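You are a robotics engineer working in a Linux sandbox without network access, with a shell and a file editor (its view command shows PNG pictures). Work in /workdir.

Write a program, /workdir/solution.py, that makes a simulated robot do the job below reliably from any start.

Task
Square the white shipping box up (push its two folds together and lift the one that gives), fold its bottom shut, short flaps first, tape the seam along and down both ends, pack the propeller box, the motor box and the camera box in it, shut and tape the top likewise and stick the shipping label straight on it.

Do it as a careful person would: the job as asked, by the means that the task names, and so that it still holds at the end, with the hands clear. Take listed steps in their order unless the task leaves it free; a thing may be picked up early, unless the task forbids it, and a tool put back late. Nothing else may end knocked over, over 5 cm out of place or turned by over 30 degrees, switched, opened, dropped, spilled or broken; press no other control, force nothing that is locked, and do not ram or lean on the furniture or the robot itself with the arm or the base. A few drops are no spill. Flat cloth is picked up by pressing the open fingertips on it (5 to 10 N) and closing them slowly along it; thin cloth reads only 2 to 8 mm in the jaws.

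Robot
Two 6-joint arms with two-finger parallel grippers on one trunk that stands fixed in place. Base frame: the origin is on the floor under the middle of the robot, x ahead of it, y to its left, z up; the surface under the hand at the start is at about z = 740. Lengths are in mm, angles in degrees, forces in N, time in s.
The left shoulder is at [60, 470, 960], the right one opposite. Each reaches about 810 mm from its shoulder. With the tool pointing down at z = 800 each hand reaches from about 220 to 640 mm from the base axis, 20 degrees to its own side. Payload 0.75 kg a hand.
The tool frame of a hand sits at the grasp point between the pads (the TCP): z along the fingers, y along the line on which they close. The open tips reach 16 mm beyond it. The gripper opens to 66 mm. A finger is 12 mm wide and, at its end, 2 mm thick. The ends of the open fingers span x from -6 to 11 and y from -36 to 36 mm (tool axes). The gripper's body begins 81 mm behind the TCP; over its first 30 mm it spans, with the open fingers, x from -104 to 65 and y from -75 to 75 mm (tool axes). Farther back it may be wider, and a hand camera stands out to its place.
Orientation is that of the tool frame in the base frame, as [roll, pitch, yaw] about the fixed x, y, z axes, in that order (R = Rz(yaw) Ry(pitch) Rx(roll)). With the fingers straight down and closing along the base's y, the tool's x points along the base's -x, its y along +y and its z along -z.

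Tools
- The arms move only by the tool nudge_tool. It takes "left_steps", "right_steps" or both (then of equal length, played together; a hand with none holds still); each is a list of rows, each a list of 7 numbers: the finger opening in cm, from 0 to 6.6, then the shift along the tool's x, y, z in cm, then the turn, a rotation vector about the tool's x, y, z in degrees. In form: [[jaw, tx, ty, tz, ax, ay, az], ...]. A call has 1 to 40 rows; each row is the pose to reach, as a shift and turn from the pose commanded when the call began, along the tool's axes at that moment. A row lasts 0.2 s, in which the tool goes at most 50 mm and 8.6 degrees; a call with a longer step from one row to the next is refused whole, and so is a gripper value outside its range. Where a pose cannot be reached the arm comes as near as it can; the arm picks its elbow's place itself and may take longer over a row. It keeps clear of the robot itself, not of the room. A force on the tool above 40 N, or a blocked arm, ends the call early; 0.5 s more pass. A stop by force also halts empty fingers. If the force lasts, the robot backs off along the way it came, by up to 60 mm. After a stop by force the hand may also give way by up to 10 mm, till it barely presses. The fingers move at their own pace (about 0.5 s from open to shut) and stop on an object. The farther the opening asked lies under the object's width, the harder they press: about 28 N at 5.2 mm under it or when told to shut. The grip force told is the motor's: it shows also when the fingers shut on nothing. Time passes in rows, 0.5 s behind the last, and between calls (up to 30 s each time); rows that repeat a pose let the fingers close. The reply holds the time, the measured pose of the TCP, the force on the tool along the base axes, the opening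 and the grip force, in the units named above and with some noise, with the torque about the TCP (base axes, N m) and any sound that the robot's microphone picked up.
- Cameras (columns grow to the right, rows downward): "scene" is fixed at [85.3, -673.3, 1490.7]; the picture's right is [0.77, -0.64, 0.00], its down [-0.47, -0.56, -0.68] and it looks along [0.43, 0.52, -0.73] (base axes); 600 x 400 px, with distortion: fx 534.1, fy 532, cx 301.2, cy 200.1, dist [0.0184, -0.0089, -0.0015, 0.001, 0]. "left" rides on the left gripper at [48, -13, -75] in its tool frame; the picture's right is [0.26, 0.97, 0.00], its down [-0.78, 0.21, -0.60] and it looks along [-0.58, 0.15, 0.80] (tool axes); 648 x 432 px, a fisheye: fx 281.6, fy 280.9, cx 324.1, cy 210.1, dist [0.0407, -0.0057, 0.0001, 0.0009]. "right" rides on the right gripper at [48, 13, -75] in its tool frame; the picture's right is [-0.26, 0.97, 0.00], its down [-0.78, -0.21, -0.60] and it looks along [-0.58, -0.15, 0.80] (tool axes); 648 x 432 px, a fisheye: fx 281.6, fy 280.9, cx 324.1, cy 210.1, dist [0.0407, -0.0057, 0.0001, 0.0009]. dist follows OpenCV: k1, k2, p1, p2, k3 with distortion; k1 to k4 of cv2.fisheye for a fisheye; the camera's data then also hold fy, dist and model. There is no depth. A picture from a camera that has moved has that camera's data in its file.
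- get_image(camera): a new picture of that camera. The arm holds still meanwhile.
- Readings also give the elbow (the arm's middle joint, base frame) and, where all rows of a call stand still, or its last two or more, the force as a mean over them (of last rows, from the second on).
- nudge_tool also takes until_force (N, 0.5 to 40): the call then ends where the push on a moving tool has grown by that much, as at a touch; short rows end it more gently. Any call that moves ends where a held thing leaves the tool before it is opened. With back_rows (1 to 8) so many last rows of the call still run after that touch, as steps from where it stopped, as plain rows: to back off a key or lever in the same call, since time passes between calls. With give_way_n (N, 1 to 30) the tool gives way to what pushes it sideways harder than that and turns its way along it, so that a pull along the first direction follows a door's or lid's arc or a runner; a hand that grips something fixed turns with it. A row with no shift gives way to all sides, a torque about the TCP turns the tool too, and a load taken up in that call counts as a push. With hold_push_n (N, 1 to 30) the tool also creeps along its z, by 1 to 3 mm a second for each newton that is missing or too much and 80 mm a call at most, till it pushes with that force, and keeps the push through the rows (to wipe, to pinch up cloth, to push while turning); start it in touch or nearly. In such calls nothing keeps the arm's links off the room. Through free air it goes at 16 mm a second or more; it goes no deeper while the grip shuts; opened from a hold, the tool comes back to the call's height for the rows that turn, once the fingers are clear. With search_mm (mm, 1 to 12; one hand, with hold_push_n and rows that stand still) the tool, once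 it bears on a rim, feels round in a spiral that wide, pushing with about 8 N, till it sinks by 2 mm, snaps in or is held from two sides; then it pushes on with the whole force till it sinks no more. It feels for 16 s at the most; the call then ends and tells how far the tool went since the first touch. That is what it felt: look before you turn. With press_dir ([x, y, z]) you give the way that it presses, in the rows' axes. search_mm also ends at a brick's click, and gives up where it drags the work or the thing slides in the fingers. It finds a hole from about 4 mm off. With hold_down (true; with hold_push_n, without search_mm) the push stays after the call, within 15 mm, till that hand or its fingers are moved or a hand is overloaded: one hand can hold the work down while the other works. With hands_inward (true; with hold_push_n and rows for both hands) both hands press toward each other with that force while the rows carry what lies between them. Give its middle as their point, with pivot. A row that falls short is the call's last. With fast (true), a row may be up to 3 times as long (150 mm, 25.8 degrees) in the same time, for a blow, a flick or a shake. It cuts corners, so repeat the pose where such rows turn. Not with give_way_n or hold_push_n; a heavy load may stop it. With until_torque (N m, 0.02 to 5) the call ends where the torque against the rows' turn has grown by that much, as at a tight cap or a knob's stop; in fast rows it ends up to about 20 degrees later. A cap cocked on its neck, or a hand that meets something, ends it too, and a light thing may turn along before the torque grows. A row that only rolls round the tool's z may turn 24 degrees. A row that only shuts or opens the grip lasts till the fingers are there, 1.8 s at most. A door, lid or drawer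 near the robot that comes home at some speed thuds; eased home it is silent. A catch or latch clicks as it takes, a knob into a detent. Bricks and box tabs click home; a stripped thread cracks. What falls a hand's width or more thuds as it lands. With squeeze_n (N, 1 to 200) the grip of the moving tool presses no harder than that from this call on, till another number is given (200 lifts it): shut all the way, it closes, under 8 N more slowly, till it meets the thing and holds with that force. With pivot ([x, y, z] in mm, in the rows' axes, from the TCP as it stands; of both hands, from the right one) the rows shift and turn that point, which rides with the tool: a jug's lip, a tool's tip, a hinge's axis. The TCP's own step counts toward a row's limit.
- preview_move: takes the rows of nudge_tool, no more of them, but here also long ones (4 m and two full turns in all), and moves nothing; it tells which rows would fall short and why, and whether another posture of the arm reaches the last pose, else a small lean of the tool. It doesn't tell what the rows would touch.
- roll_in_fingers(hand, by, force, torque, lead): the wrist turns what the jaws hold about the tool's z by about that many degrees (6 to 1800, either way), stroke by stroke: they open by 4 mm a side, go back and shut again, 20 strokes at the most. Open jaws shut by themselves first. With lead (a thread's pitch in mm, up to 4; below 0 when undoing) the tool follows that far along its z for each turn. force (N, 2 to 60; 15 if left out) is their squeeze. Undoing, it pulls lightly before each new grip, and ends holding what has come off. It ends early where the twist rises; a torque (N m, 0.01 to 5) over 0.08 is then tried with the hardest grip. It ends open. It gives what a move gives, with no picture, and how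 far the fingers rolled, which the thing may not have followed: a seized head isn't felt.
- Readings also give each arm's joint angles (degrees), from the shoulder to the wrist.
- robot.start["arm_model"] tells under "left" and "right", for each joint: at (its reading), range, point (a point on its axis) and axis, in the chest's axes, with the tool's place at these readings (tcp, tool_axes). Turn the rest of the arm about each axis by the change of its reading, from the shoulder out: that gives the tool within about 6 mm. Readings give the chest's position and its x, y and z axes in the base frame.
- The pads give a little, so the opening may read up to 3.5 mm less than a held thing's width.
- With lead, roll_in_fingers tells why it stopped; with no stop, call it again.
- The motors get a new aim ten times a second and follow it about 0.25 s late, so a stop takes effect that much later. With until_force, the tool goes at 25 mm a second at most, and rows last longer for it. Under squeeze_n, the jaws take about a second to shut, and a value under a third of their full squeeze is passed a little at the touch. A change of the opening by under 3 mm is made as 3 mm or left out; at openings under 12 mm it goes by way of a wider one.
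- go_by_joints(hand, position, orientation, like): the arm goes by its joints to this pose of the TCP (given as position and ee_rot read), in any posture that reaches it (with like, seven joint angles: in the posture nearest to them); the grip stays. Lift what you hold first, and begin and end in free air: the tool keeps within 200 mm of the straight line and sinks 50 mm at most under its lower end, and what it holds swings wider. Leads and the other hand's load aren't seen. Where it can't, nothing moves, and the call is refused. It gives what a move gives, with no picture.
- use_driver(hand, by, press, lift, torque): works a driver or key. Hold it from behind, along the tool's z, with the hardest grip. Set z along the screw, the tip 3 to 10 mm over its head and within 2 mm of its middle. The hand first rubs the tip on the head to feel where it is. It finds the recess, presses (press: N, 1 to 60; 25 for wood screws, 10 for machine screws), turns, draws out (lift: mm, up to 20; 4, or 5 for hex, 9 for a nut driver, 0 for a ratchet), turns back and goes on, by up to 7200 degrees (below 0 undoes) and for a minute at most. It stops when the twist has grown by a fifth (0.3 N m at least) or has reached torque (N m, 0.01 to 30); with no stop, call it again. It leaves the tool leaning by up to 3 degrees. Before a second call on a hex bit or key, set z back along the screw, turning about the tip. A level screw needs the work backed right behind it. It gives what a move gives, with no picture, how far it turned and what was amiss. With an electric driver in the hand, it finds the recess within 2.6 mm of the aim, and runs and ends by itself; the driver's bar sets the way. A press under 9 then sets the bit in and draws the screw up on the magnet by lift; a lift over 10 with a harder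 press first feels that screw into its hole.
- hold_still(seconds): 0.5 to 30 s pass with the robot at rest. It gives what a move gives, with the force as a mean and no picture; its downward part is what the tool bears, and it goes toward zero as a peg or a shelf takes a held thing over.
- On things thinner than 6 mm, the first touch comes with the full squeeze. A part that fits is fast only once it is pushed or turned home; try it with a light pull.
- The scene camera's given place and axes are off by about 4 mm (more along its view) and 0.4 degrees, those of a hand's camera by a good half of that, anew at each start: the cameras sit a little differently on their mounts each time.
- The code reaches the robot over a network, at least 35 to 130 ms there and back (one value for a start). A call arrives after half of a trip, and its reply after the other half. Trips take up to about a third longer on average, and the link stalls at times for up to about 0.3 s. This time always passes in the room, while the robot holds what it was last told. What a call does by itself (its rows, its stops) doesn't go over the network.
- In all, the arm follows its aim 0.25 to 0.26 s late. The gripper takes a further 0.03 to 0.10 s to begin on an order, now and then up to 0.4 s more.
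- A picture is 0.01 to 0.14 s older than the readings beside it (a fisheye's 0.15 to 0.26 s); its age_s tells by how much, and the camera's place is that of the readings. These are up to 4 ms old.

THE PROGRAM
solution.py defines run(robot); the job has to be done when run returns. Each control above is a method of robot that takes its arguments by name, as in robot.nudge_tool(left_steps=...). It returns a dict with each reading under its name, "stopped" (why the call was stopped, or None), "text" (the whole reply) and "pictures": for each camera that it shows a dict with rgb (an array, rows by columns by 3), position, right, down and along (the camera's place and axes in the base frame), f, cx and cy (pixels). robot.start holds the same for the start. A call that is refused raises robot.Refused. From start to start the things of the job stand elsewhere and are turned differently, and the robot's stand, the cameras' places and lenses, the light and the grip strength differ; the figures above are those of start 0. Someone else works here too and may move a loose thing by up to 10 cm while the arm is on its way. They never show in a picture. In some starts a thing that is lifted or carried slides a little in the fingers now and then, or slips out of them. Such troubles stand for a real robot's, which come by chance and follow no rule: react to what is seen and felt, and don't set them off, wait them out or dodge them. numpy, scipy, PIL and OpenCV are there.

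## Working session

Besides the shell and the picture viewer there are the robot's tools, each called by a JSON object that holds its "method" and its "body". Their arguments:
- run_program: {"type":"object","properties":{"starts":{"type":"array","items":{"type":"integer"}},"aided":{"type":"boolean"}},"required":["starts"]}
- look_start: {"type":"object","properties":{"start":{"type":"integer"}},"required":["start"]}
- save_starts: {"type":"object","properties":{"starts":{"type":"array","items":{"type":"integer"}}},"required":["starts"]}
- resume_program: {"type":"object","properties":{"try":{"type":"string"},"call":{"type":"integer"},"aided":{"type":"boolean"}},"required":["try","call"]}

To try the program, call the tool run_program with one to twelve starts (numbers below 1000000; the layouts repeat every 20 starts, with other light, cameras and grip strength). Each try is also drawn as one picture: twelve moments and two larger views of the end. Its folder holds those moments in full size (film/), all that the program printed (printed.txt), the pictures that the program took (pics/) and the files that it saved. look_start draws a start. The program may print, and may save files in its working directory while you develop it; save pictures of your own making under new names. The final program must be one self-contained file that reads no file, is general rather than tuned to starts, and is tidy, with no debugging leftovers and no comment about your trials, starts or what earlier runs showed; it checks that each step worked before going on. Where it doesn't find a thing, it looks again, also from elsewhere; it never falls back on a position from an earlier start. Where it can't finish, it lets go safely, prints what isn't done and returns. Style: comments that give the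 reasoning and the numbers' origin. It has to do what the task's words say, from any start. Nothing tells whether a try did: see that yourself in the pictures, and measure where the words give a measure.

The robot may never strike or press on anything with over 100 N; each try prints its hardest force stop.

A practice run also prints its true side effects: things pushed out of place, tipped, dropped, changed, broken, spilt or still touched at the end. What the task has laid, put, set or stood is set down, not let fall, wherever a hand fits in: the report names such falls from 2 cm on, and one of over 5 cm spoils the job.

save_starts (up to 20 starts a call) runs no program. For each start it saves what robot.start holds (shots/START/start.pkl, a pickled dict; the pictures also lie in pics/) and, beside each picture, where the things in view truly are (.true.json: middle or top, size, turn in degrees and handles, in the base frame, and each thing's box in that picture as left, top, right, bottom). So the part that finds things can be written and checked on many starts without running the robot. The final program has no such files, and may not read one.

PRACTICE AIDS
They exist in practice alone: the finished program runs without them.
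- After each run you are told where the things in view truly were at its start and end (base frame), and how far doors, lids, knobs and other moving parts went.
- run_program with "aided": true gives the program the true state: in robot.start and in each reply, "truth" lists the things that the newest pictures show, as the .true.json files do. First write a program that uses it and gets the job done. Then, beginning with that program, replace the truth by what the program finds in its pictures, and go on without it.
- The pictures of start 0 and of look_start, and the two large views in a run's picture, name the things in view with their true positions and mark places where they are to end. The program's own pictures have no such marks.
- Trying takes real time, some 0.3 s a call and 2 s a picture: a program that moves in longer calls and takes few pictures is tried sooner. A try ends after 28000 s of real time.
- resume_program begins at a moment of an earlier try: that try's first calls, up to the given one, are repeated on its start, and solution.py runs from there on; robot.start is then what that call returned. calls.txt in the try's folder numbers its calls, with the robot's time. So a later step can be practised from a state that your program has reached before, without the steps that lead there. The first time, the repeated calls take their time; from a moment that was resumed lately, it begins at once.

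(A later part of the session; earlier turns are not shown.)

```bash
cd /workdir; cat final/7look.py final/9job.py
```

```text
# ---------------------------------------------------------------------------------------------------------------
# Looking

# Joint angles from which the hand cameras see the whole mat. They are spread over the postures that the job needs,
# so that each joint's zero error shows, and they keep 100 mm above the table.
SURVEY = {
    "left": [(-16, 21, 112, -89, 81, -38), (-21, 12, 104, -67, 60, -105), (-54, 38, 56, -2, 91, -95), (-67, 38, 65, 17, 87, 7),
             (-39, 43, 50, -41, 91, 40), (-84, 55, 46, 63, 96, 125), (-90, 25, 86, 65, 40, 146), (-91, 8, 116, 69, 64, 90),
             (-54, -6, 131, -18, 19, 87)],
    "right": [(-24, -22, 135, 34, 90, -54), (-23, -17, 144, 62, 49, 104), (-5, 16, 114, 60, 84, 70), (60, 48, 41, 5, 80, 136),
              (61, 10, 109, -10, 34, 12), (68, -26, 152, -66, 36, -10), (45, 34, 74, -9, 111, -49), (70, 50, 52, -45, 113, -135),
              (97, 22, 104, -67, 78, -118)]}
OVERVIEW = {"left": [pose([300, 300, 1040], ry(200)), pose([370, 130, 1050], ry(180))],
            "right": [pose([360, -500, 1040], ry(195)), pose([370, -200, 1060], ry(180))]}
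# Until they are found: where things may lie on the table, and where the leaflet may stand at the nearest.
UNSEEN_THINGS = [block([500, 0, 780], [700, 1600, 100]), block([547, -150, 871], [10, 1260, 282], ry(20)), block([800, -150, 870], [410, 1260, 280])]
# A thing counts as seen if the pictures have edges along this share of its outline; chance gives less than half of it.
SEEN = 0.4


class Looker(Mover):
    """Adds the cameras, and with them the knowledge of where the things are."""

    def __init__(self, robot):
        super().__init__(robot)
        self.mounts = {h: inv(arm.told) @ told_pose(robot.start["pictures"][h]) for h, arm in self.arms.items()}
        # How far each camera sits off its given place.
        self.seats = {"scene": Unknown([4, 4, 6, 0.4, 0.4, 0.4]), **{h: Unknown([2, 2, 3.5, 0.25, 0.25, 0.25]) for h in HANDS}}
        self.wares = [Ware("propeller box", (140, 44, 30), YELLOW, (0, -40, 180, 10, 38)),
                      Ware("motor box", (52, 52, 40), RED, (41, 24, 0, 3, 0)),
                      Ware("camera box", (70, 48, 34), BLUE, (-32, 24, 180, 3, 8))]
        self.box, self.gun, self.label = Box(), Gun("tape gun"), Label("label")
        self.feeder, self.leaflet = Feeder("label feeder"), Leaflet("leaflet")
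        self.mat = self.doubted = None

    def shoot(self, camera):
        picture = self.robot.get_image(camera=camera)["pictures"][camera]
        T, seat, arm = told_pose(picture), self.seats[camera], self.arms.get(camera)
        if arm:
            q = arm.q = ik(camera, T @ inv(self.mounts[camera]))
        # The other arm cannot hide what a hand holds from that hand's camera.
        balls = np.vstack([true_balls(a, a.q, a.opening) for a in ([arm] if arm and arm.held else self.arms.values())])
        if arm:
            return Shot(picture, lambda: arm.pose_at(q) @ self.mounts[camera] @ nudged(seat.value), [arm.errors, seat], balls)
        return Shot(picture, lambda: T @ nudged(seat.value), [seat], balls)

    def others(self, thing):
        return [t for t in self.things if t is not thing]

    def tour(self):
        """Pictures of the whole mat, from all those survey postures that are free."""
        shots = []
        self.travel(**REST)
        for h in HANDS:
            for T in OVERVIEW[h] + [fk(h, q) for q in SURVEY[h]]:
                if not self.things or self.rehearse(self.space(), 20, lambda bot: bot.travel(**{h: T})).room > 20:
                    self.travel(**{h: T})
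                    shots.append(self.shoot(h))
            self.travel(**{h: REST[h]})
        return shots + [self.shoot("scene")]

    def survey(self):
        """Finds all things, and from them the errors of the arms and the cameras."""
        self.fixed, shots = UNSEEN_THINGS, []
        errors = [arm.errors for arm in self.arms.values()] + list(self.seats.values())
        things = [*self.wares, self.box, self.gun, self.label]
        for _ in range(2):
            shots += self.tour()
            rough_fit(shots, self.wares, errors)
            # The boxes, which both hands see, correct the arms so far that the rest can be found.
            for group in (things[:4], things):
                for thing in [*group, self.leaflet]:
                    if thing.met < 0.6:
                        seek(shots, thing)
                fit(shots, group, [self.leaflet], errors)
            missing = [thing.name for thing in things if thing.met < SEEN]
            if not missing:
                break
        else:
            raise GiveUp("cannot find the " + ", ".join(missing))
        fit(shots, [self.leaflet], things, reaches=WIDE)
        self.feeder.where.expect(self.label.where.value)
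        self.things = [*things, self.feeder, self.leaflet]
        cells = np.stack(np.meshgrid(np.arange(100, 900, 10), np.arange(-800, 520, 10), TABLE), axis=3)[:, :, 0]
        kinds = np.array([shot.kind_at(shot.pixels(cells.reshape(-1, 3)).reshape(*cells.shape[:2], 2)) for shot in shots])
        green = (kinds == MAT).sum(axis=0) > 1 + 0.5 * (kinds != UNSEEN).sum(axis=0)
        green = cv2.morphologyEx(green.astype(np.uint8), cv2.MORPH_OPEN, np.ones((4, 4), np.uint8))
        self.mat = cv2.convexHull(cells[green > 0][:, :2].astype(np.float32))
        # Other work, all of it low, lies a hand's width beyond both ends of the mat.
        self.fixed = [block([500, y, TABLE], [1000, 1000, 80]) for y in (self.mat[:, 0, 1].min() - 570, self.mat[:, 0, 1].max() + 570)]

    def inside_mat(self, points):
        """How far inside the mat's edge the outermost point is. The mat ends where the table does."""
        return min(cv2.pointPolygonTest(self.mat, (float(p[0]), float(p[1])), True) for p in points)

    def viewpoint(self, hand, target, azimuth):
        """A free pose from which the hand's camera looks past the fingers at the target, about toward `azimuth`."""
        space = self.space()
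        for elevation, distance, swing, up in itertools.product((48, 60, 75), (430, 370, 310), (0, -20, 20, -45, 45), (1, -1)):
            sight = lean(azimuth + swing, 90 - elevation)
            T = pose(target - distance * sight, axes_zx(sight, np.cross(up * Z, sight)) @ rx(-7)) @ inv(self.mounts[hand])
            if self.rehearse(space, 25, lambda bot: bot.travel(**{hand: T})).room > 25:
                return T
        return REST[hand]

    def views(self, targets, azimuths=(-60, 105)):
        """Pictures from all cameras; each hand looks at its target."""
        self.jaws(**{h: OPEN for h, arm in self.arms.items() if not arm.held})
        self.travel(**{h: self.viewpoint(h, *aim) for h, *aim in zip(HANDS, targets, azimuths)})
        return [self.shoot(camera) for camera in self.seats]

    def look(self, thing, *guesses):
        """Looks at a thing from both sides and takes the state that fits best. Gives the pictures.

        The guesses are copies of the thing. If none fits, they are sought all over the mat, at last from many more places.
        """
        guesses = guesses or [thing.at()]
        thing.become(guesses[0])
        shots = self.views([thing.frame()[:3, 3]] * 2)
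        for effort in range(3):
            shots += self.tour() if effort == 2 else []
            for guess in guesses:
                if effort:
                    seek(shots, guess)
                fit(shots, [guess], self.others(thing), reaches=WIDE)
            met = [guess for guess in guesses if guess.met > SEEN]
            if met:
                thing.become(max(met, key=lambda guess: self.evidence(shots, guess, self.others(thing)) + 10 * (guess is guesses[0])))
                return shots
        raise GiveUp(f"cannot find the {thing.name}")

    def evidence(self, shots, guess, others):
        """Sight lines through the guess count against it where they show the mat, and for it where only it could hide the mat."""
        count = 200 * guess.met
        for shot in shots:
            eye, kind, through = shot.frames()[0][:3, 3], shot.kind[2::4, 2::4].ravel(), shot.covered_by([guess])
            hiding = shot.sight[through & ~shot.covered_by(others) & (kind != MAT) & (kind != UNSEEN) & (shot.sight[:, 2] < 0)]
            count += sum(self.inside_mat([eye + line * (TABLE - eye[2]) / line[2]]) > 0 for line in hiding) - np.sum(through & (kind == MAT))
        return count

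    def arrive(self, thing, **poses):
        """Travels up to a thing and checks that it is still there. A small thing's place is measured anew from close by."""
        self.travel(**poses)
        shots = [self.shoot(camera) for camera in (*poses, "scene")]
        guess = thing.at()
        fit(shots if thing is self.box else shots[:1], [guess], self.others(thing))
        far, turned = gap(guess.frame(), thing.frame())
        if thing is self.box:
            # Either sign alone misleads: the hands hide much of the outline, and card in the shade looks as green as the mat.
            suspect = (guess.met < 0.25 or far > 8 or turned > 4) and share(shots, thing.inner_points(), MAT) > 0.04
            # An alarm is followed by a better look. If that found the box in its place, the alarm is not raised again.
            if suspect and (self.doubted is None or (np.array(gap(self.doubted, thing.frame())) > [7, 3]).any()):
                self.doubted = thing.frame()
                raise Hindered("the shipping box seems to have been moved")
        elif guess.met < SEEN or far > 15:
            raise Hindered(f"the {thing.name} has been moved")
        else:
            thing.become(guess)

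    def hold(self, hand, thing, grasp):
        """Checks that the hand holds the thing, and gives the grasp as the hand's camera shows it."""
        arm = self.arms[hand]
        if arm.opening < thing.width - 8:
            raise Hindered(f"the {thing.name} is not in the fingers")
        if not thing.holder:
            thing.taken_by(arm, inv(grasp))
        shot = self.shoot(hand)
        if thing is self.label:
            # Its glue keeps it from sliding. It shows only its edge to this camera, but the feeder has to be bare.
            left_behind = thing.at()
            fit([shot], [left_behind])
            if left_behind.met > 0.6:
                thing.set_free()
                raise Hindered("the label is still on its feeder")
            return grasp
        for droop in (0, -12, 12, -24, 24):
            thing.slip.expect([0, 0, 0, 0, droop, 0])
            fit([shot], [thing], reaches=WIDE)
            if thing.met > 0.5:
                break
        thing.taken_by(arm, nudged(thing.slip.value * (thing.met > 0.5)) @ thing.in_hand)
        return inv(thing.in_hand)


# ---------------------------------------------------------------------------------------------------------------
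# The job

CREASED, HALF_SHUT, SHUT, FLARED = 86.0, 45.0, 90.0, -32.0    # where flaps rest after each treatment
SQUARING_PLACE, WORK_PLACE = vec(360, -60, 10), vec(360, -45, 48)    # near these, both arms reach the box best
TRIES = 5


class Job(Planner):
    def __init__(self, robot):
        super().__init__(robot)
        self.outcomes, self.gun_home, self.skew = [], None, None
        self.jams, self.jammed, self.taped, self.labelled = 0, False, set(), False

    def change_box(self, outcomes, action, *arguments):
        """Does something to the box, and looks which of the possible outcomes has come about. Gives the pictures."""
        self.handling, self.outcomes = self.box, [*outcomes, self.box.at()]
        self.do(action, self.box, *arguments)
        return self.look_at_box()

    def evidence(self, shots, guess, others):
        """Either way up the box has the same outline, but a seam that is known to be taped has to show its tape."""
        taped = isinstance(guess, Box) and guess.stance in self.taped
        return super().evidence(shots, guess, others) + (1000 * (share(shots, guess.tape_track()[0][0], TAPE) - 0.4) if taped else 0)

    def look_at_box(self):
        outcomes, self.outcomes = self.outcomes, []
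        return self.look(self.box, *outcomes)

    def make_room(self, work, around, transport, *details):
        """Sees to it that `work`, a function of the box that gives orders, has room: moves the box, parks the wares."""
        box = self.box
        for _ in range(3):
            room = self.room_for(work, box)
            there = room < FAIR and self.site(work, box, around, transport, *details)
            if not there or self.room_for(work, there) < room + 3:
                break
            self.clear([(self.cleared(), transport, box, there, *details), *work(there)], there)
            self.change_box([there], transport, there, *details)
        self.clear(work(box), box)

    def gun_room(self, gun):
        return self.rehearse(self.space([self.gun]), SCANT, pick, gun, "right", GUN_GRASP).room

    def gun_spot(self):
        """The place farthest to the right at which the gun can be taken for taping."""
        for y, x, turn in itertools.product(range(-700, -400, 20), range(400, 600, 20), (10, 0, 20, 30)):
            there = self.gun.at(x, y, turn)
            if self.inside_mat(np.vstack([corners for corners, _ in there.solids()])) > 0 and self.gun_room(there) > AMPLE:
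                return there
        return self.gun.at()

    def gun_is_ready(self):
        in_the_way = self.box.stance == "lying" and self.gun.where.value[1] > self.gun_spot().where.value[1] + 60
        return len(self.taped) == 2 or not in_the_way and self.gun_room(self.gun) > 0

    def gun_is_home(self):
        far, turned = gap(self.gun.frame(), self.gun_home.frame())
        return far < 25 and turned < 12

    def move_gun(self, there):
        self.take(self.gun, "right", PLAIN_GUN_GRASP)
        self.lay(self.gun, there.frame())
        self.look(self.gun)

    def open_box(self):
        box, space = self.box, self.cleared()
        self.make_room(lambda b: [(space, open_up, b), (space, stand_up, b.at(corner=35), None)], box.where.value[:3], slide)
        self.change_box([box.at(corner=corner) for corner in (35, 25, 45, 14)], open_up)

    def stand_box(self):
        box, space = self.box, self.cleared()
        self.make_room(lambda b: [(space, stand_up, b, None)], box.where.value[:3], slide)

        def work(b):
            return [(space, carry, b, b.at(corner=90), 137)]

        there = self.site(work, box.at(corner=box.corner + 10, stance="on flaps"), SQUARING_PLACE, stand_up)
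        if not there:
            raise NoRoom("no room to stand the box up")
        self.clear([(space, stand_up, box, there), *work(there)], there)
        self.change_box([there, there.at(corner=box.corner), box.at(corner=2)], stand_up, there)

    def square_box(self):
        # Bent corners spring back by 47 degrees.
        box, space, bend = self.box, self.cleared(), 90 + 47 * np.sign(90 - self.box.corner)
        self.make_room(lambda b: [(space, carry, b, b.at(corner=90), bend)], SQUARING_PLACE, carry, None)
        self.change_box([box.at(corner=90), box.at(corner=80)], carry, box.at(corner=90), bend)

    def shutting(self, box, first=0):
        """The orders that shut the box's upper end, from the `first` on, and the one that gets it away afterwards."""
        space, shut = self.cleared(), box.at(flaps=SHUT)
        return [(space, crease, box, 22), (space, fold, box), (space, tape, box, self.gun),
                (space, flip, shut, None) if box.stance == "on flaps" else (space, shove, shut, None)][first:]

    def crease_short_flaps(self):
        box = self.box
        self.make_room(self.shutting, WORK_PLACE, *((carry, None) if box.flaps.value[:2].max() < 12 else (shove,)))
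        outcomes = [box.at(flaps=[*short, *box.flaps.value[2:]]) for short in itertools.product((CREASED, 20), repeat=2)]
        self.change_box(outcomes, crease, max(12, 22 - 5 * self.jams))
        self.jammed = False

    def fold_long_flaps(self):
        box = self.box
        self.make_room(lambda b: self.shutting(b, 1), box.where.value[:3], shove)
        self.change_box([box.at(flaps=[CREASED, CREASED, *long]) for long in itertools.product((HALF_SHUT, 8), repeat=2)], fold)
        # Long flaps that both stay upright have jammed on short ones that stand too high. Those get a tighter pinch.
        self.jammed = box.flaps.value[2:].max() < 28
        self.jams += self.jammed

    def note_if_taped(self):
        """Only tape keeps the long flaps flat. Both ends are then looked at from straight ahead."""
        box = self.box
        if box.flaps.value[2:].min() > 75:
            track = box.tape_track()
            shots = self.views([box.rim()[:3, 3]] * 2) + self.views(*zip(*[(points.mean(axis=0), heading(-outward)) for points, outward in track[1:]]))
            if min(share(shots, points, TAPE, outward) for points, outward in track) > 0.85:
                self.taped.add(box.stance)

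    def tape_seam(self):
        box, gun, place = self.box, self.gun, self.gun.frame()
        self.make_room(lambda b: self.shutting(b, 2), box.where.value[:3], shove)
        self.take(gun, "right", GUN_GRASP)
        self.hold("right", gun, GUN_GRASP)
        self.outcomes = [box.at(flaps=SHUT), box.at()]
        self.do(tape, box, gun)
        box.flaps.expect(SHUT)
        self.lay(gun, place)
        self.look_at_box()
        self.note_if_taped()

    def turn_over(self):
        box, space = self.box, self.cleared()
        self.make_room(lambda b: self.shutting(b, 3), box.where.value[:3], shove)
        there = self.site(lambda b: [(space, carry, b, None, None)], box.at(stance="on bottom", flaps=0), WORK_PLACE, flip)
        if not there:
            raise NoRoom("no room to turn the box over")
        self.clear([(space, flip, box, there)], there)
        self.change_box([there, box.at(*there.where.value[:3])], flip, there)

    def packing(self, box):
        space = self.cleared()
        return [(space, flare, box)] * bool(box.flaps.value[2:].max() > -20) + [(space, stow, box, ware) for ware in self.wares if not ware.packed]

    def flare_long_flaps(self):
        box = self.box
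        self.make_room(self.packing, WORK_PLACE, carry, None)
        self.change_box([box.at(flaps=[0, 0, *long]) for long in itertools.product((FLARED, -10), repeat=2)], flare)

    def pack(self, ware):
        self.make_room(self.packing, WORK_PLACE, carry, None)
        grasps = self.grasps(self.space([ware]), self.scant, ware)
        if not grasps:
            raise NoRoom(f"no room to pick up the {ware.name}")
        self.take(ware, *grasps[0])
        self.do(stow, self.box, ware)
        if not self.note_if_packed(ware, [self.shoot("left")]):
            raise Hindered(f"the {ware.name} is not to be seen in the box")
        self.look_at_box()

    def note_if_packed(self, ware, shots):
        """The smallest ware covers 8 percent of the box's floor."""
        ware.packed = share(shots, self.box.floor_points(), ware.shapes[0][1]) > 0.03
        if ware.packed:
            self.things.remove(ware)
        return ware.packed

    def stick_label(self):
        box, label, space = self.box, self.label, self.cleared()
        if not label.holder:
            free = [box, label, self.feeder, *self.wares]
            self.skew = next((skew for skew in (-30, -15, 0, -45) if self.best(FAIR, self.space(free), peel, label, skew)), -30)
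            self.make_room(lambda b: [(self.space(free, [b]), peel, label, self.skew), (space, stick, b, label, self.skew)], box.where.value[:3], shove)
            self.handling = label
            self.do(peel, label, self.skew, touching=[self.feeder])
        shots = self.change_box([], stick, label, self.skew)
        # The label hides the tape on its side of the seam.
        self.labelled = share(shots, apply(box.rim(), [(x, y, CARD) for x in (4, 10) for y in range(-40, 41, 10)]), TAPE) < 0.2
        if self.labelled:
            self.things.remove(label)

    def steps(self):
        """Each step with the test of whether it is done."""
        box, turned = self.box, self.box.stance == "on bottom"
        short, long = box.flaps.value[:2], box.flaps.value[2:]

        def shutting(end, stance, past):
            return [(f"fold the {end}'s short flaps", past or stance in self.taped or short.min() > 70 and not self.jammed, self.crease_short_flaps),
                    (f"fold the {end}'s long flaps", past or stance in self.taped or long.min() > 28, self.fold_long_flaps),
                    (f"tape the {end}", past or stance in self.taped, self.tape_seam)]

        return [("lay the tape gun ready", self.gun_is_ready(), lambda: self.move_gun(self.gun_spot())),
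                ("open the flat box", box.stance != "lying" or box.corner > 18, self.open_box),
                ("stand the box bottom up", box.stance != "lying", self.stand_box),
                ("square the box", turned or short.min() > 70 or abs(box.corner - 90) < 4, self.square_box),
                *shutting("bottom", "on flaps", turned),
                ("turn the box over", turned, self.turn_over),
                ("bend the long top flaps out", turned and (long.max() < -20 or self.wares[-1].packed), self.flare_long_flaps),
                *((f"pack the {ware.name}", ware.packed, functools.partial(self.pack, ware)) for ware in self.wares),
                *((name, turned and done, act) for name, done, act in shutting("top", "on bottom", False)),
                ("stick the label on", self.labelled, self.stick_label),
                ("put the tape gun back", self.gun_is_home(), lambda: self.move_gun(self.gun_home))]

    def let_go(self):
        """Draws both hands back from whatever they touch, and puts back what they hold."""
        for arm in self.arms.values():
            if arm.held and arm.opening < arm.held.width - 8:
                arm.held.set_free()
        self.grip(**{h: min(OPEN, arm.opening + 12) for h, arm in self.arms.items() if not arm.held})
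        for h, arm in self.arms.items():
            arm.goal = arm.pose
            if self.space().gap(self.balls(h)) < 10:
                away = shifted(arm.goal, 60 * unit(Z - 0.5 * arm.goal[:3, 2]))
                if self.rehearse(Space(self.fixed), SCANT, lambda bot: bot.travel(**{h: away})).room > SCANT:
                    self.move(**{h: away}, step=6)
        if self.handling.holder and self.handling is not self.label:
            self.lay(self.handling, self.handling.at().frame())

    def recover(self):
        """After a hindrance: lets go, and looks how far the step has got and where the thing that it handled now is."""
        self.let_go()
        thing, shots = self.handling, self.look_at_box()
        if thing in self.wares and self.box.stance == "on bottom" and self.note_if_packed(thing, shots):
            return
        if thing is not self.box and not thing.holder:
            # The job can go on until the thing is needed again.
            with contextlib.suppress(GiveUp):
                self.look(thing)
        if self.box.stance not in self.taped:
            self.note_if_taped()

    def attempt(self, name, act):
        self.handling = self.box
        for action in (act, self.recover, self.recover):
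            try:
                return action()
            except Hindered as why:
                print(f"While trying to {name}: {why}.")
                # The rehearsals err on the safe side by a centimetre.
                self.scant -= 4 * isinstance(why, NoRoom)
        raise GiveUp(f"could not {name}")

    def work(self):
        """Always takes the first step that is not done, so that one that has come undone is done again."""
        tries = collections.Counter()
        while True:
            name, act = next(((name, act) for name, done, act in self.steps() if not done), (None, None))
            if not name:
                return
            if not tries[name]:
                self.scant, self.doubted = SCANT, None
            tries[name] += 1
            if tries[name] > TRIES:
                raise GiveUp(f"could not {name}")
            self.attempt(name, act)

    def run(self):
        try:
            self.take_over(*HANDS)
            self.survey()
            self.gun_home = self.gun.at()
            self.work()
            print("The box is packed, taped and labelled.")
        except (GiveUp, Hindered) as why:
            undone = [name for name, done, _ in self.steps() if not done] if self.gun_home else ["everything"]
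            print(f"Giving up: {why}. Not done: {'; '.join(undone)}.")
            with contextlib.suppress(Hindered):
                self.let_go()
        with contextlib.suppress(Hindered):
            self.travel(**REST)


def run(robot):
    Job(robot).run()
```

```bash
cd /workdir; cat final/2bot.py; cat src/dev.py src/watch_tape.py tools/off.py tools/lg.sh
```

```text
# A joint comes to rest short of its command: by its friction in the way it last turned, and by what its soft
# drive yields to a torque. Both were measured on the arms (degrees; degrees per N m).
FRICTION = vec(0.15, 0.5, 0.42, 0.19, 0.26, 0.2)
FRICTION_PER_NM = vec(0, 0.088, 0, 0, 0, 0)
YIELD_PER_NM = vec(0.3, 0.205, 0.085, 0.54, 0.25, 1.1)
OPEN = 66.0


def joint_torques(points, axes, at, force, last=5):
    """Torques (N m) that a force at a point puts on the joints up to `last`."""
    torques = np.einsum("ij,ij->i", np.cross(at - points, force), axes) / 1000
    torques[last + 1:] = 0
    return torques


class Arm:
    """One arm. `q` are its joints as read; poses are true ones, corrected by the errors that the pictures showed."""

    def __init__(self, hand):
        self.hand = hand
        # Zero errors of the six joints, then the shift and the tilt of the arm's foot (it dips a little forward).
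        self.errors = Unknown([1, 1, 1, 3, 3, 3, 4, 4, 3, 0.3, 0.3], [0] * 9 + [0.1, 0.4])
        self.q = self.told = self.opening = self.cmd = self.goal = self.held = None
        self.way, self.trim, self.push = np.zeros(6), np.zeros(6), np.zeros(3)
        self.jaw = self.jaw_sent = OPEN

    def read(self, reply):
        h = self.hand
        self.told = pose(reply[h + "_position"], Rotation.from_euler("xyz", reply[h + "_ee_rot"], degrees=True).as_matrix())
        self.q = ik(h, self.told, flipped=reply[h + "_joint angles"][5] < 0)
        self.opening = reply[h + "_finger_gap"]

    def foot(self):
        errors, shoulder = self.errors.value, SHOULDER[self.hand]
        R = rotv([errors[9], errors[10], 0])
        return pose(shoulder + errors[6:9] - R @ shoulder, R)

    def pose_at(self, q):
        return self.foot() @ fk(self.hand, q + self.errors.value[:6])

    def joints_at(self, T):
        return ik(self.hand, inv(self.foot()) @ T) - self.errors.value[:6]

    @property
    def pose(self):
        return self.pose_at(self.q)

    def command(self, q, before, push):
        """The pose to command so that the joints come from `before` to q and press with `push` there."""
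        self.way = np.where(np.abs(q - before) > 0.03, np.sign(q - before), self.way)
        T, points, axes = chain(self.hand, q)
        weights = [((points[1] + points[2]) / 2, 0.8, 1), ((points[2] + points[3]) / 2, 0.7, 2), (apply(T, [-12, 0, -110]), 0.9, 5)]
        tip = apply(T, [3.5, 0, 16])
        if self.held:
            weights.append((apply(T @ self.held.in_hand, self.held.middle), self.held.mass, 5))
            tip = apply(T @ self.held.in_hand, self.held.tip)
        torque = sum(joint_torques(points, axes, at, -9.81 * kg * Z, last) for at, kg, last in weights)
        torque -= joint_torques(points, axes, tip, push)
        friction = FRICTION + FRICTION_PER_NM * np.abs(torque)
        return fk(self.hand, q + self.way * friction - YIELD_PER_NM * torque + self.trim)


def subdivide(starts, paths, step, turn):
    """Cuts the hands' paths alike into pieces of at most `step` mm and `turn` degrees."""
    before, rows = dict(starts), {h: [] for h in paths}
    for k in range(len(next(iter(paths.values())))):
        n = max(int(np.ceil(max(np.array(gap(before[h], paths[h][k])) / [step, turn]) - 1e-3)) for h in paths) or 1
        for h in paths:
            rows[h] += [blend(before[h], paths[h][k], (i + 1) / n) for i in range(n)]
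            before[h] = paths[h][k]
    return rows


def as_lists(poses):
    return {h: p if isinstance(p, list) else [p] for h, p in poses.items()}


class Bot:
    """Moves the soft arms to true poses, and presses with them by commanding what the wanted force will bend them."""

    def __init__(self, robot):
        self.robot, self.sounds = robot, []
        self.arms = {h: Arm(h) for h in HANDS}
        self.read(robot.start)

    def read(self, reply):
        self.reply = reply
        self.sounds += [line for line in reply["text"].splitlines() if line.startswith("heard")]
        for arm in self.arms.values():
            arm.read(reply)

    def listen(self):
        self.sounds = []

    def heard(self, sound):
        return any(sound in line for line in self.sounds)

    def take_over(self, *hands):
        """Rows count from the commanded pose, which no reading tells: command one that holds the arm where it is."""
        for h in hands:
            arm = self.arms[h]
            arm.way, arm.trim = np.zeros(6), np.zeros(6)
            arm.cmd = arm.command(arm.q, arm.q, arm.push)
            try:
                self.read(self.robot.go_by_joints(
                    hand=h, position=arm.cmd[:3, 3].tolist(), like=np.insert(arm.q * MIRROR[h], 2, 0).tolist(),
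                    orientation=Rotation.from_matrix(arm.cmd[:3, :3]).as_euler("xyz", degrees=True).tolist()))
            except self.robot.Refused:
                arm.cmd = arm.told
            arm.goal = arm.pose

    def send(self, commands, wait):
        """Plays commanded poses and then `wait` rows at rest. Gives the reason if the robot stopped on the way."""
        rows = subdivide({h: self.arms[h].cmd for h in commands}, commands, 49, 8.5)
        rows = {h: r + r[-1:] * wait for h, r in rows.items()}
        for first in range(0, len(next(iter(rows.values()))), 40):
            steps = {}
            for h in rows:
                arm, part = self.arms[h], rows[h][first:first + 40]
                shifts = [inv(arm.cmd) @ T for T in part]
                steps[h + "_steps"] = [[arm.jaw / 10, *(D[:3, 3] / 10).tolist(), *logr(D[:3, :3]).tolist()] for D in shifts]
                arm.cmd, arm.jaw_sent = part[-1], arm.jaw
            self.read(self.robot.nudge_tool(**steps))
            stopped = self.reply["stopped"]
            if stopped:
                self.take_over(*rows)
                return stopped
        return None

    def follow(self, joint_rows, push=None, wait=1):
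        """Takes the arms through rows of joint angles; `push` is reached within the first three rows.

        The force is reckoned from the motors, and friction alone can trip its stop: then the rest goes at half speed.
        """
        for _ in range(3):
            commands = {}
            for h, rows in joint_rows.items():
                arm, wanted = self.arms[h], np.asarray((push or {}).get(h, np.zeros(3)), float)
                before, commands[h] = arm.q, []
                for k, q in enumerate(rows):
                    share = min(1.0, (k + 1) / min(3, len(rows)))
                    commands[h].append(arm.command(q, before, arm.push + share * (wanted - arm.push)))
                    before = np.where(np.abs(q - before) > 0.03, q, before)
                arm.goal, arm.push = arm.pose_at(rows[-1]), wanted
            stopped = self.send(commands, wait)
            for arm in self.arms.values():
                if arm.held and arm.opening < arm.held.width - 8:
                    raise Hindered(f"the {arm.held.name} has left the fingers")
            if not stopped:
                return
            k = np.argmin(sum(np.abs(np.array(rows) - self.arms[h].q).sum(axis=1) for h, rows in joint_rows.items()))
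            rest = {h: [self.arms[h].q] + rows[k:] for h, rows in joint_rows.items()}
            joint_rows = {h: [q for a, b in zip(rows, rows[1:]) for q in ((a + b) / 2, b)] for h, rows in rest.items()}
        raise Hindered(stopped)

    def move(self, step=25, turn=6, push=None, wait=1, **poses):
        """Moves the hands on straight lines through one pose each, or through lists of as many poses."""
        rows = subdivide({h: self.arms[h].goal for h in poses}, as_lists(poses), step, turn)
        self.follow({h: [self.arms[h].joints_at(T) for T in rows[h]] for h in rows}, push, wait)

    def settle(self, *hands, tolerance=1.0):
        """In free air: trims the commands until the hands are where they were sent. Straight moves keep the trim."""
        for _ in range(5):
            commands = {}
            for h in hands:
                arm = self.arms[h]
                far, turned = gap(arm.pose, arm.goal)
                if far > tolerance or turned > 0.7 * tolerance:
                    q = arm.joints_at(arm.goal)
                    short = q - arm.q
                    arm.trim = np.clip(arm.trim + np.where(short * arm.way > 0, 0.9, 0.4) * short * (np.abs(short) > 0.03), -2, 2)
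                    commands[h] = [arm.command(q, arm.q, arm.push)]
            if not commands:
                return
            if self.send(commands, wait=0):
                raise Hindered("a hand met something")

    def jaws(self, **openings):
        """Sets the openings that the jaws take with the next move."""
        for h, opening in openings.items():
            self.arms[h].jaw = opening

    def grip(self, **openings):
        """Opens or shuts the jaws with the hands still. Card that gives way can stop the call; then it is repeated."""
        self.jaws(**openings)
        still = {h: [self.arms[h].cmd] for h in openings if openings[h] != self.arms[h].jaw_sent}
        if still and self.send(still, wait=2):
            self.send({h: [self.arms[h].cmd] for h in still}, wait=2)


# ---- development only
import pickle, time, traceback
np.set_printoptions(precision=1, suppress=True, linewidth=220)
_out = open('out.txt', 'w'); _print = print
def log(*a): _print(*a, file=_out, flush=True)
MAX_H = 7; _h = []
def print(*a):
    _print(str(a[0])[:110]); log('PRINT', *a); _h.append(1)
    if len(_h) >= MAX_H and 'While' in a[0]: raise SystemExit
RESUME = None; VERB = False
TRUE = {'shipping box': 'white shipping box', 'tape gun': 'blue tape gun'}
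class Count:
    def __init__(s, r): s.r = r; s.start = r.start; s.n = 0; s.Refused = r.Refused; s.truth = {}; s.heard = []; s.t = 0
    def __getattr__(s, k):
        f = getattr(s.r, k)
        def g(**kw):
            s.n += 1
            try: r = f(**kw)
            except s.Refused as e: log('  call', s.n, k, 'REFUSED', str(e)[:150]); raise
            s.t = r.get('t', s.t)
            if k == 'get_image':
                for x in r.get('truth') or []: s.truth[x['name']] = dict(x, n=s.n)
                return r
            extra = [l for l in r.get('text', '').split('\n') if l and not l.startswith(('t:', 'left_', 'right_', 'chest', 'left joints', 'right joints', 'stopped in')) and 'stops so far' not in l]
            s.heard += ['%d:%s' % (s.n, l[7:30]) for l in extra if l.startswith('heard')]; extra = [l for l in extra if not l.startswith('heard')]
            if r.get('stopped') or extra: log('  call', s.n, 'STOP', (r.get('stopped') or '')[:100], [e[:120] for e in extra])
            return r
        return g
class Pick(pickle.Pickler):
    def persistent_id(s, o):
        if isinstance(o, Count): return 'robot'
        if isinstance(o, type) and globals().get(o.__name__) is o: return o.__name__
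class Unpick(pickle.Unpickler):
    def persistent_load(s, k): return None if k == 'robot' else globals()[k]
_share = share
def share(shots, points, colour, outward=None):
    v = _share(shots, points, colour, outward)
    if colour == MAT or v < 0.9: log('    share', colour, len(points), '%.2f' % v)
    return v
class Dev(Job):
    def views(s, targets, *a):
        shots = super().views(targets, *a)
        if a:
            rim = s.box.rim()
            log('    tape', *[''.join('.+#'[int(2.99 * _share(shots, apply(rim, [(x, side * 113.5, z) for x in (-9, 0, 9)]), TAPE, side * rim[:3, 1]))] for z in range(-2, -75, -5)) for side in (-1, 1)],
                ''.join('.+#'[int(2.99 * _share(shots, apply(rim, [(x, y, CARD) for x in (-9, 9)]), TAPE, Z))] for y in range(-108, 109, 6)),
                'facing', *['%.2f' % (unit(x.frames()[0][:3, 3] - t) @ rim[:3, 1]) for x, t in zip(shots[1:], targets)])
        return shots
    def n(s): return s.robot.n
    def shoot(s, camera):
        shot = super().shoot(camera); shot.n = s.n(); shot.camera = camera
        s.__dict__.setdefault('cams', {})[s.n()] = (camera, shot.frames()[0], np.vstack([true_balls(a, a.q, a.opening) for a in s.arms.values()])); return shot
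    def tell(s, thing):
        tr = s.robot.truth; fresh = lambda k: tr[k] if k in tr and tr[k]['n'] > s.n() - 4 else None
        if thing is s.box:
            a = ' '.join(''.join(w[0] for w in k.replace('white shipping ', '').split()[1:3]).upper() + '=%.0f' % v['now'] for k, v in sorted(tr.items()) if 'now' in v and fresh(k) and abs(v['now']) > 3)
            t = fresh('white shipping box'); off = ''
            if t:
                W = [T @ [CARD / 2, 0, 0, 1] for T in thing.frames()[6::3]]
                d = min((w[:3] - t['centre'] for w in W), key=np.linalg.norm); off = 'off %s yaw %s tilt %s' % (d, t.get('yaw'), t.get('tilt'))
            return '%s %s fl %s met %.2f | %s %s' % (thing.stance, thing.where.value, thing.flaps.value.round(), thing.met, off, a)
        t = fresh(next((k for k in tr if thing.name in k and (thing.name != 'label' or k.endswith('label'))), ''))
        T = thing.frame()
        return '%s %s %.1f met %.2f | %s' % (thing.name, T[:3, 3], heading(T[:, 0]), thing.met, 'off %s yaw %s tilt %s' % (T[:3, 3] - t['centre'], t.get('yaw'), t.get('tilt')) if t else '')
    def look(s, thing, *g):
        shots = super().look(thing, *g); thing.met = max([x.met for x in g] or [-1])
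        log('  ', s.n(), 'look', s.tell(thing), *(['%.2f' % x.met for x in g] if VERB else [])); s.dump(); return shots
    def arrive(s, thing, **poses):
        super().arrive(thing, **poses)
        if thing is not s.box and VERB: log('  ', s.n(), 'arrive', s.tell(thing))
    def hold(s, hand, thing, grasp):
        r = super().hold(hand, thing, grasp); D = inv(grasp) @ r
        if VERB or thing.met < 0.5 or (np.array(gap(grasp, r)) > [5, 5]).any(): log('  ', s.n(), 'hold', s.tell(thing), 'moved', D[:3, 3], logr(D[:3, :3]))
        return r
    def do(s, action, thing, *args, touching=()):
        b = s.best(-200, s.space([thing, *touching]), action, thing, *args); n = s.n()
        log(' ', n, action.__name__, thing.name[:6], *(['room %.0f' % b.room, b.way] if b else ['NO ROOM']), *[a.where.value for a in args if isinstance(a, Box)])
        if b and b.room < 4: why(s, s.space([thing, *touching]), action, thing, *args, *b.way, top=2, print=lambda *a: log('     ', *a))
        try: super().do(action, thing, *args, touching=touching)
        finally:
            if s.robot.heard: log('    heard', ' '.join(s.robot.heard)); s.robot.heard = []
    def dump(s): pickle.dump(s.__dict__.get('cams'), open('cams.pkl', 'wb'))
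    def attempt(s, name, act):
        with open('state%d.pkl' % s.n(), 'wb') as f: Pick(f).dump(s.__dict__)
        log('STEP', s.n(), name, 't=%.0f cpu=%.0f' % (s.robot.t, time.process_time()))
        if name == STOP_AT: raise SystemExit
        return super().attempt(name, act)
    def take_over(s, *hands):
        if not (RESUME and s.n() == RESUME[1]): super().take_over(*hands)
    def work(s):
        if RESUME: s.gun_home = s.home
        super().work()
    def survey(s):
        if RESUME: return
        super().survey()
        log('  survey', *['%.2f' % t.met for t in s.things[:6]], s.box.where.value, *[s.arms[h].errors.value[:6] for h in HANDS])
STOP_AT = None
exec(open('/workdir/tools/why.py').read())
def run(robot):
    if not RESUME: pickle.dump({k: v if k != 'pictures' else {c: {a: b for a, b in p.items() if a != 'rgb'} for c, p in v.items()} for k, v in robot.start.items()}, open('start.pkl', 'wb'))
    job = Dev.__new__(Dev) if RESUME else Dev(Count(robot))
    if RESUME:
        d = Unpick(open('/workdir/runs/%s/state%d.pkl' % RESUME, 'rb')).load(); d['robot'] = Count(robot); job.__dict__.update(dict(sounds=[], scant=SCANT, doubted=None), **d); job.robot.n = RESUME[1]
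        for a in job.arms.values(): a.jaw_sent = a.jaw
        Dev.home = job.gun_home
    try: job.run()
    except SystemExit: pass
    except Exception: log(traceback.format_exc())
    job.dump(); log('END', job.n(), 't=%.0f cpu=%.0f' % (job.robot.t, time.process_time()))


_do, _move = Dev.do, Dev.move
def do_(s, action, thing, *a, **k):
    s.watching = action.__name__ == 'tape'
    try: _do(s, action, thing, *a, **k)
    finally: s.watching = False
def move_(s, **k):
    r = _move(s, **k)
    if getattr(s, 'watching', False) and 'right' in k:
        a = s.arms['right']; B = inv(s.box.rim()); at = lambda T: apply(B @ T @ s.gun.in_hand, s.gun.tip)
        extra = ''
        if at(a.goal)[1] < PIC_Y:
            s.shoot('scene'); s.shoot('right'); s.shoot('left'); tr = s.robot.truth
            g = tr.get('blue tape gun'); b = tr.get('white shipping box')
            extra = 'gun %s %s %s d%s box %s %s %s' % (g['centre'], g.get('yaw'), g.get('tilt'), (s.gun.frame()[:3, 3] - g['centre']).round(), b['centre'], b.get('yaw'), b.get('tilt'))
        log('    w', s.n(), 'goal', at(a.goal).round(), 'at', at(a.pose), 'F', (B[:3, :3] @ s.reply['right_force']).round(), s.robot.heard, extra); s.robot.heard = []
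    return r
PIC_Y = -100
Dev.do, Dev.move = do_, move_
"""offline view of a run: J=load(run,state); shot(n); draw(shots,things)"""
import sys,pickle,glob,json,os
from PIL import Image,ImageDraw
for f in sorted(glob.glob('/workdir/final/[1-9]*.py')): exec(compile(open(f).read(),f,'exec'))
np.set_printoptions(suppress=True,linewidth=200,precision=1)
class Unpick(pickle.Unpickler):
    def persistent_load(s,k): return None if k=='robot' else globals()[k]
def load(run,n):
    global RUN,CAMS
    RUN=glob.glob('/workdir/runs/%s*'%run)[0];CAMS=pickle.load(open(RUN+'/cams.pkl','rb'))
    J=Job.__new__(Job);J.scant=SCANT;J.doubted=None;J.__dict__.update(Unpick(open(RUN+'/state%d.pkl'%n,'rb')).load());return J
def shot(n):
    cam,T,*B=CAMS[n];P=sorted((p for p in glob.glob(RUN+'/pics/*.png') if '/000_' not in p),key=lambda p:int(p.split('/')[-1].split('_')[0]));f=P[sorted(CAMS).index(n)-len(CAMS)][:-4];assert f.endswith(cam),(f,cam);pic=json.load(open(f+'.json'));pic['rgb']=np.array(Image.open(f+'.png').convert('RGB'))
    pic.setdefault('model','pinhole')
    s=Shot(pic,lambda:T,[],B[0] if B else np.array([[0,0,-9000,1.]]));s.n=n;return s
PAL=np.array([(0,110,0),(255,255,255),(255,255,0),(255,0,0),(0,0,255),(255,140,0),(90,90,90),(0,0,0),(140,80,20)],np.uint8)
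def draw(shots,things,others=(),kinds=True,cols=None,reach=3,out='/workdir/v/m.png',crop=None):
    rows=[]
    for s in shots:
        im=s.rgb.copy();pts=[]
        for t,(solid,P,N,off) in edge_matches(s,things,others,reach).items():
            for p,o in zip(s.pixels(P),off):
                if np.isfinite(p).all(): cv2.circle(im,(int(round(p[0])),int(round(p[1]))),1,(0,255,255) if abs(o)<1.5 else (255,0,255),-1);pts.append(p)
        ims=[im]+([PAL[s.kind]] if kinds else [])
        if crop and pts:
            c=np.clip(np.mean(pts,axis=0),crop/2,np.array(im.shape[1::-1])-crop/2).astype(int);ims=[i[c[1]-crop//2:c[1]+crop//2,c[0]-crop//2:c[0]+crop//2] for i in ims]
        else: ims=[np.pad(i,((0,432-i.shape[0]),(0,648-i.shape[1]),(0,0))) for i in ims]
        ims[0]=cv2.putText(np.ascontiguousarray(ims[0]),str(s.n),(3,14),0,0.5,(255,255,0));rows.append(np.hstack(ims))
    cols=cols or 1;rows+=[rows[0]*0]*(-len(rows)%cols)
    Image.fromarray(np.vstack([np.hstack(rows[k:k+cols]) for k in range(0,len(rows),cols)])).save(out)
exec(open('/workdir/tools/why.py').read())
#!/bin/bash
# lg.sh run_start from to : compact log between call numbers
f=$(ls -d /workdir/runs/$1* | head -1)/out.txt
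sed -E 's/ +/ /g; s/\(the readings are.*//; s/; the commanded pose.*//; s/ (BB|FB|LB|RB|BW|RW)=[0-9]+//g; s/ t=[0-9]+//; s/the force on the tool passed its limit//' $f | awk -v a=${2:-0} -v b=${3:-9999} '{ if ($1 ~ /^[0-9]+$/) n=$1; else if ($1=="STEP"||$1=="call") n=$2; if ($2 ~ /^(left|right)$/) n=m; m=n; if (n+0>=a && n+0<=b) print }' | cut -c1-${W:-170}
```

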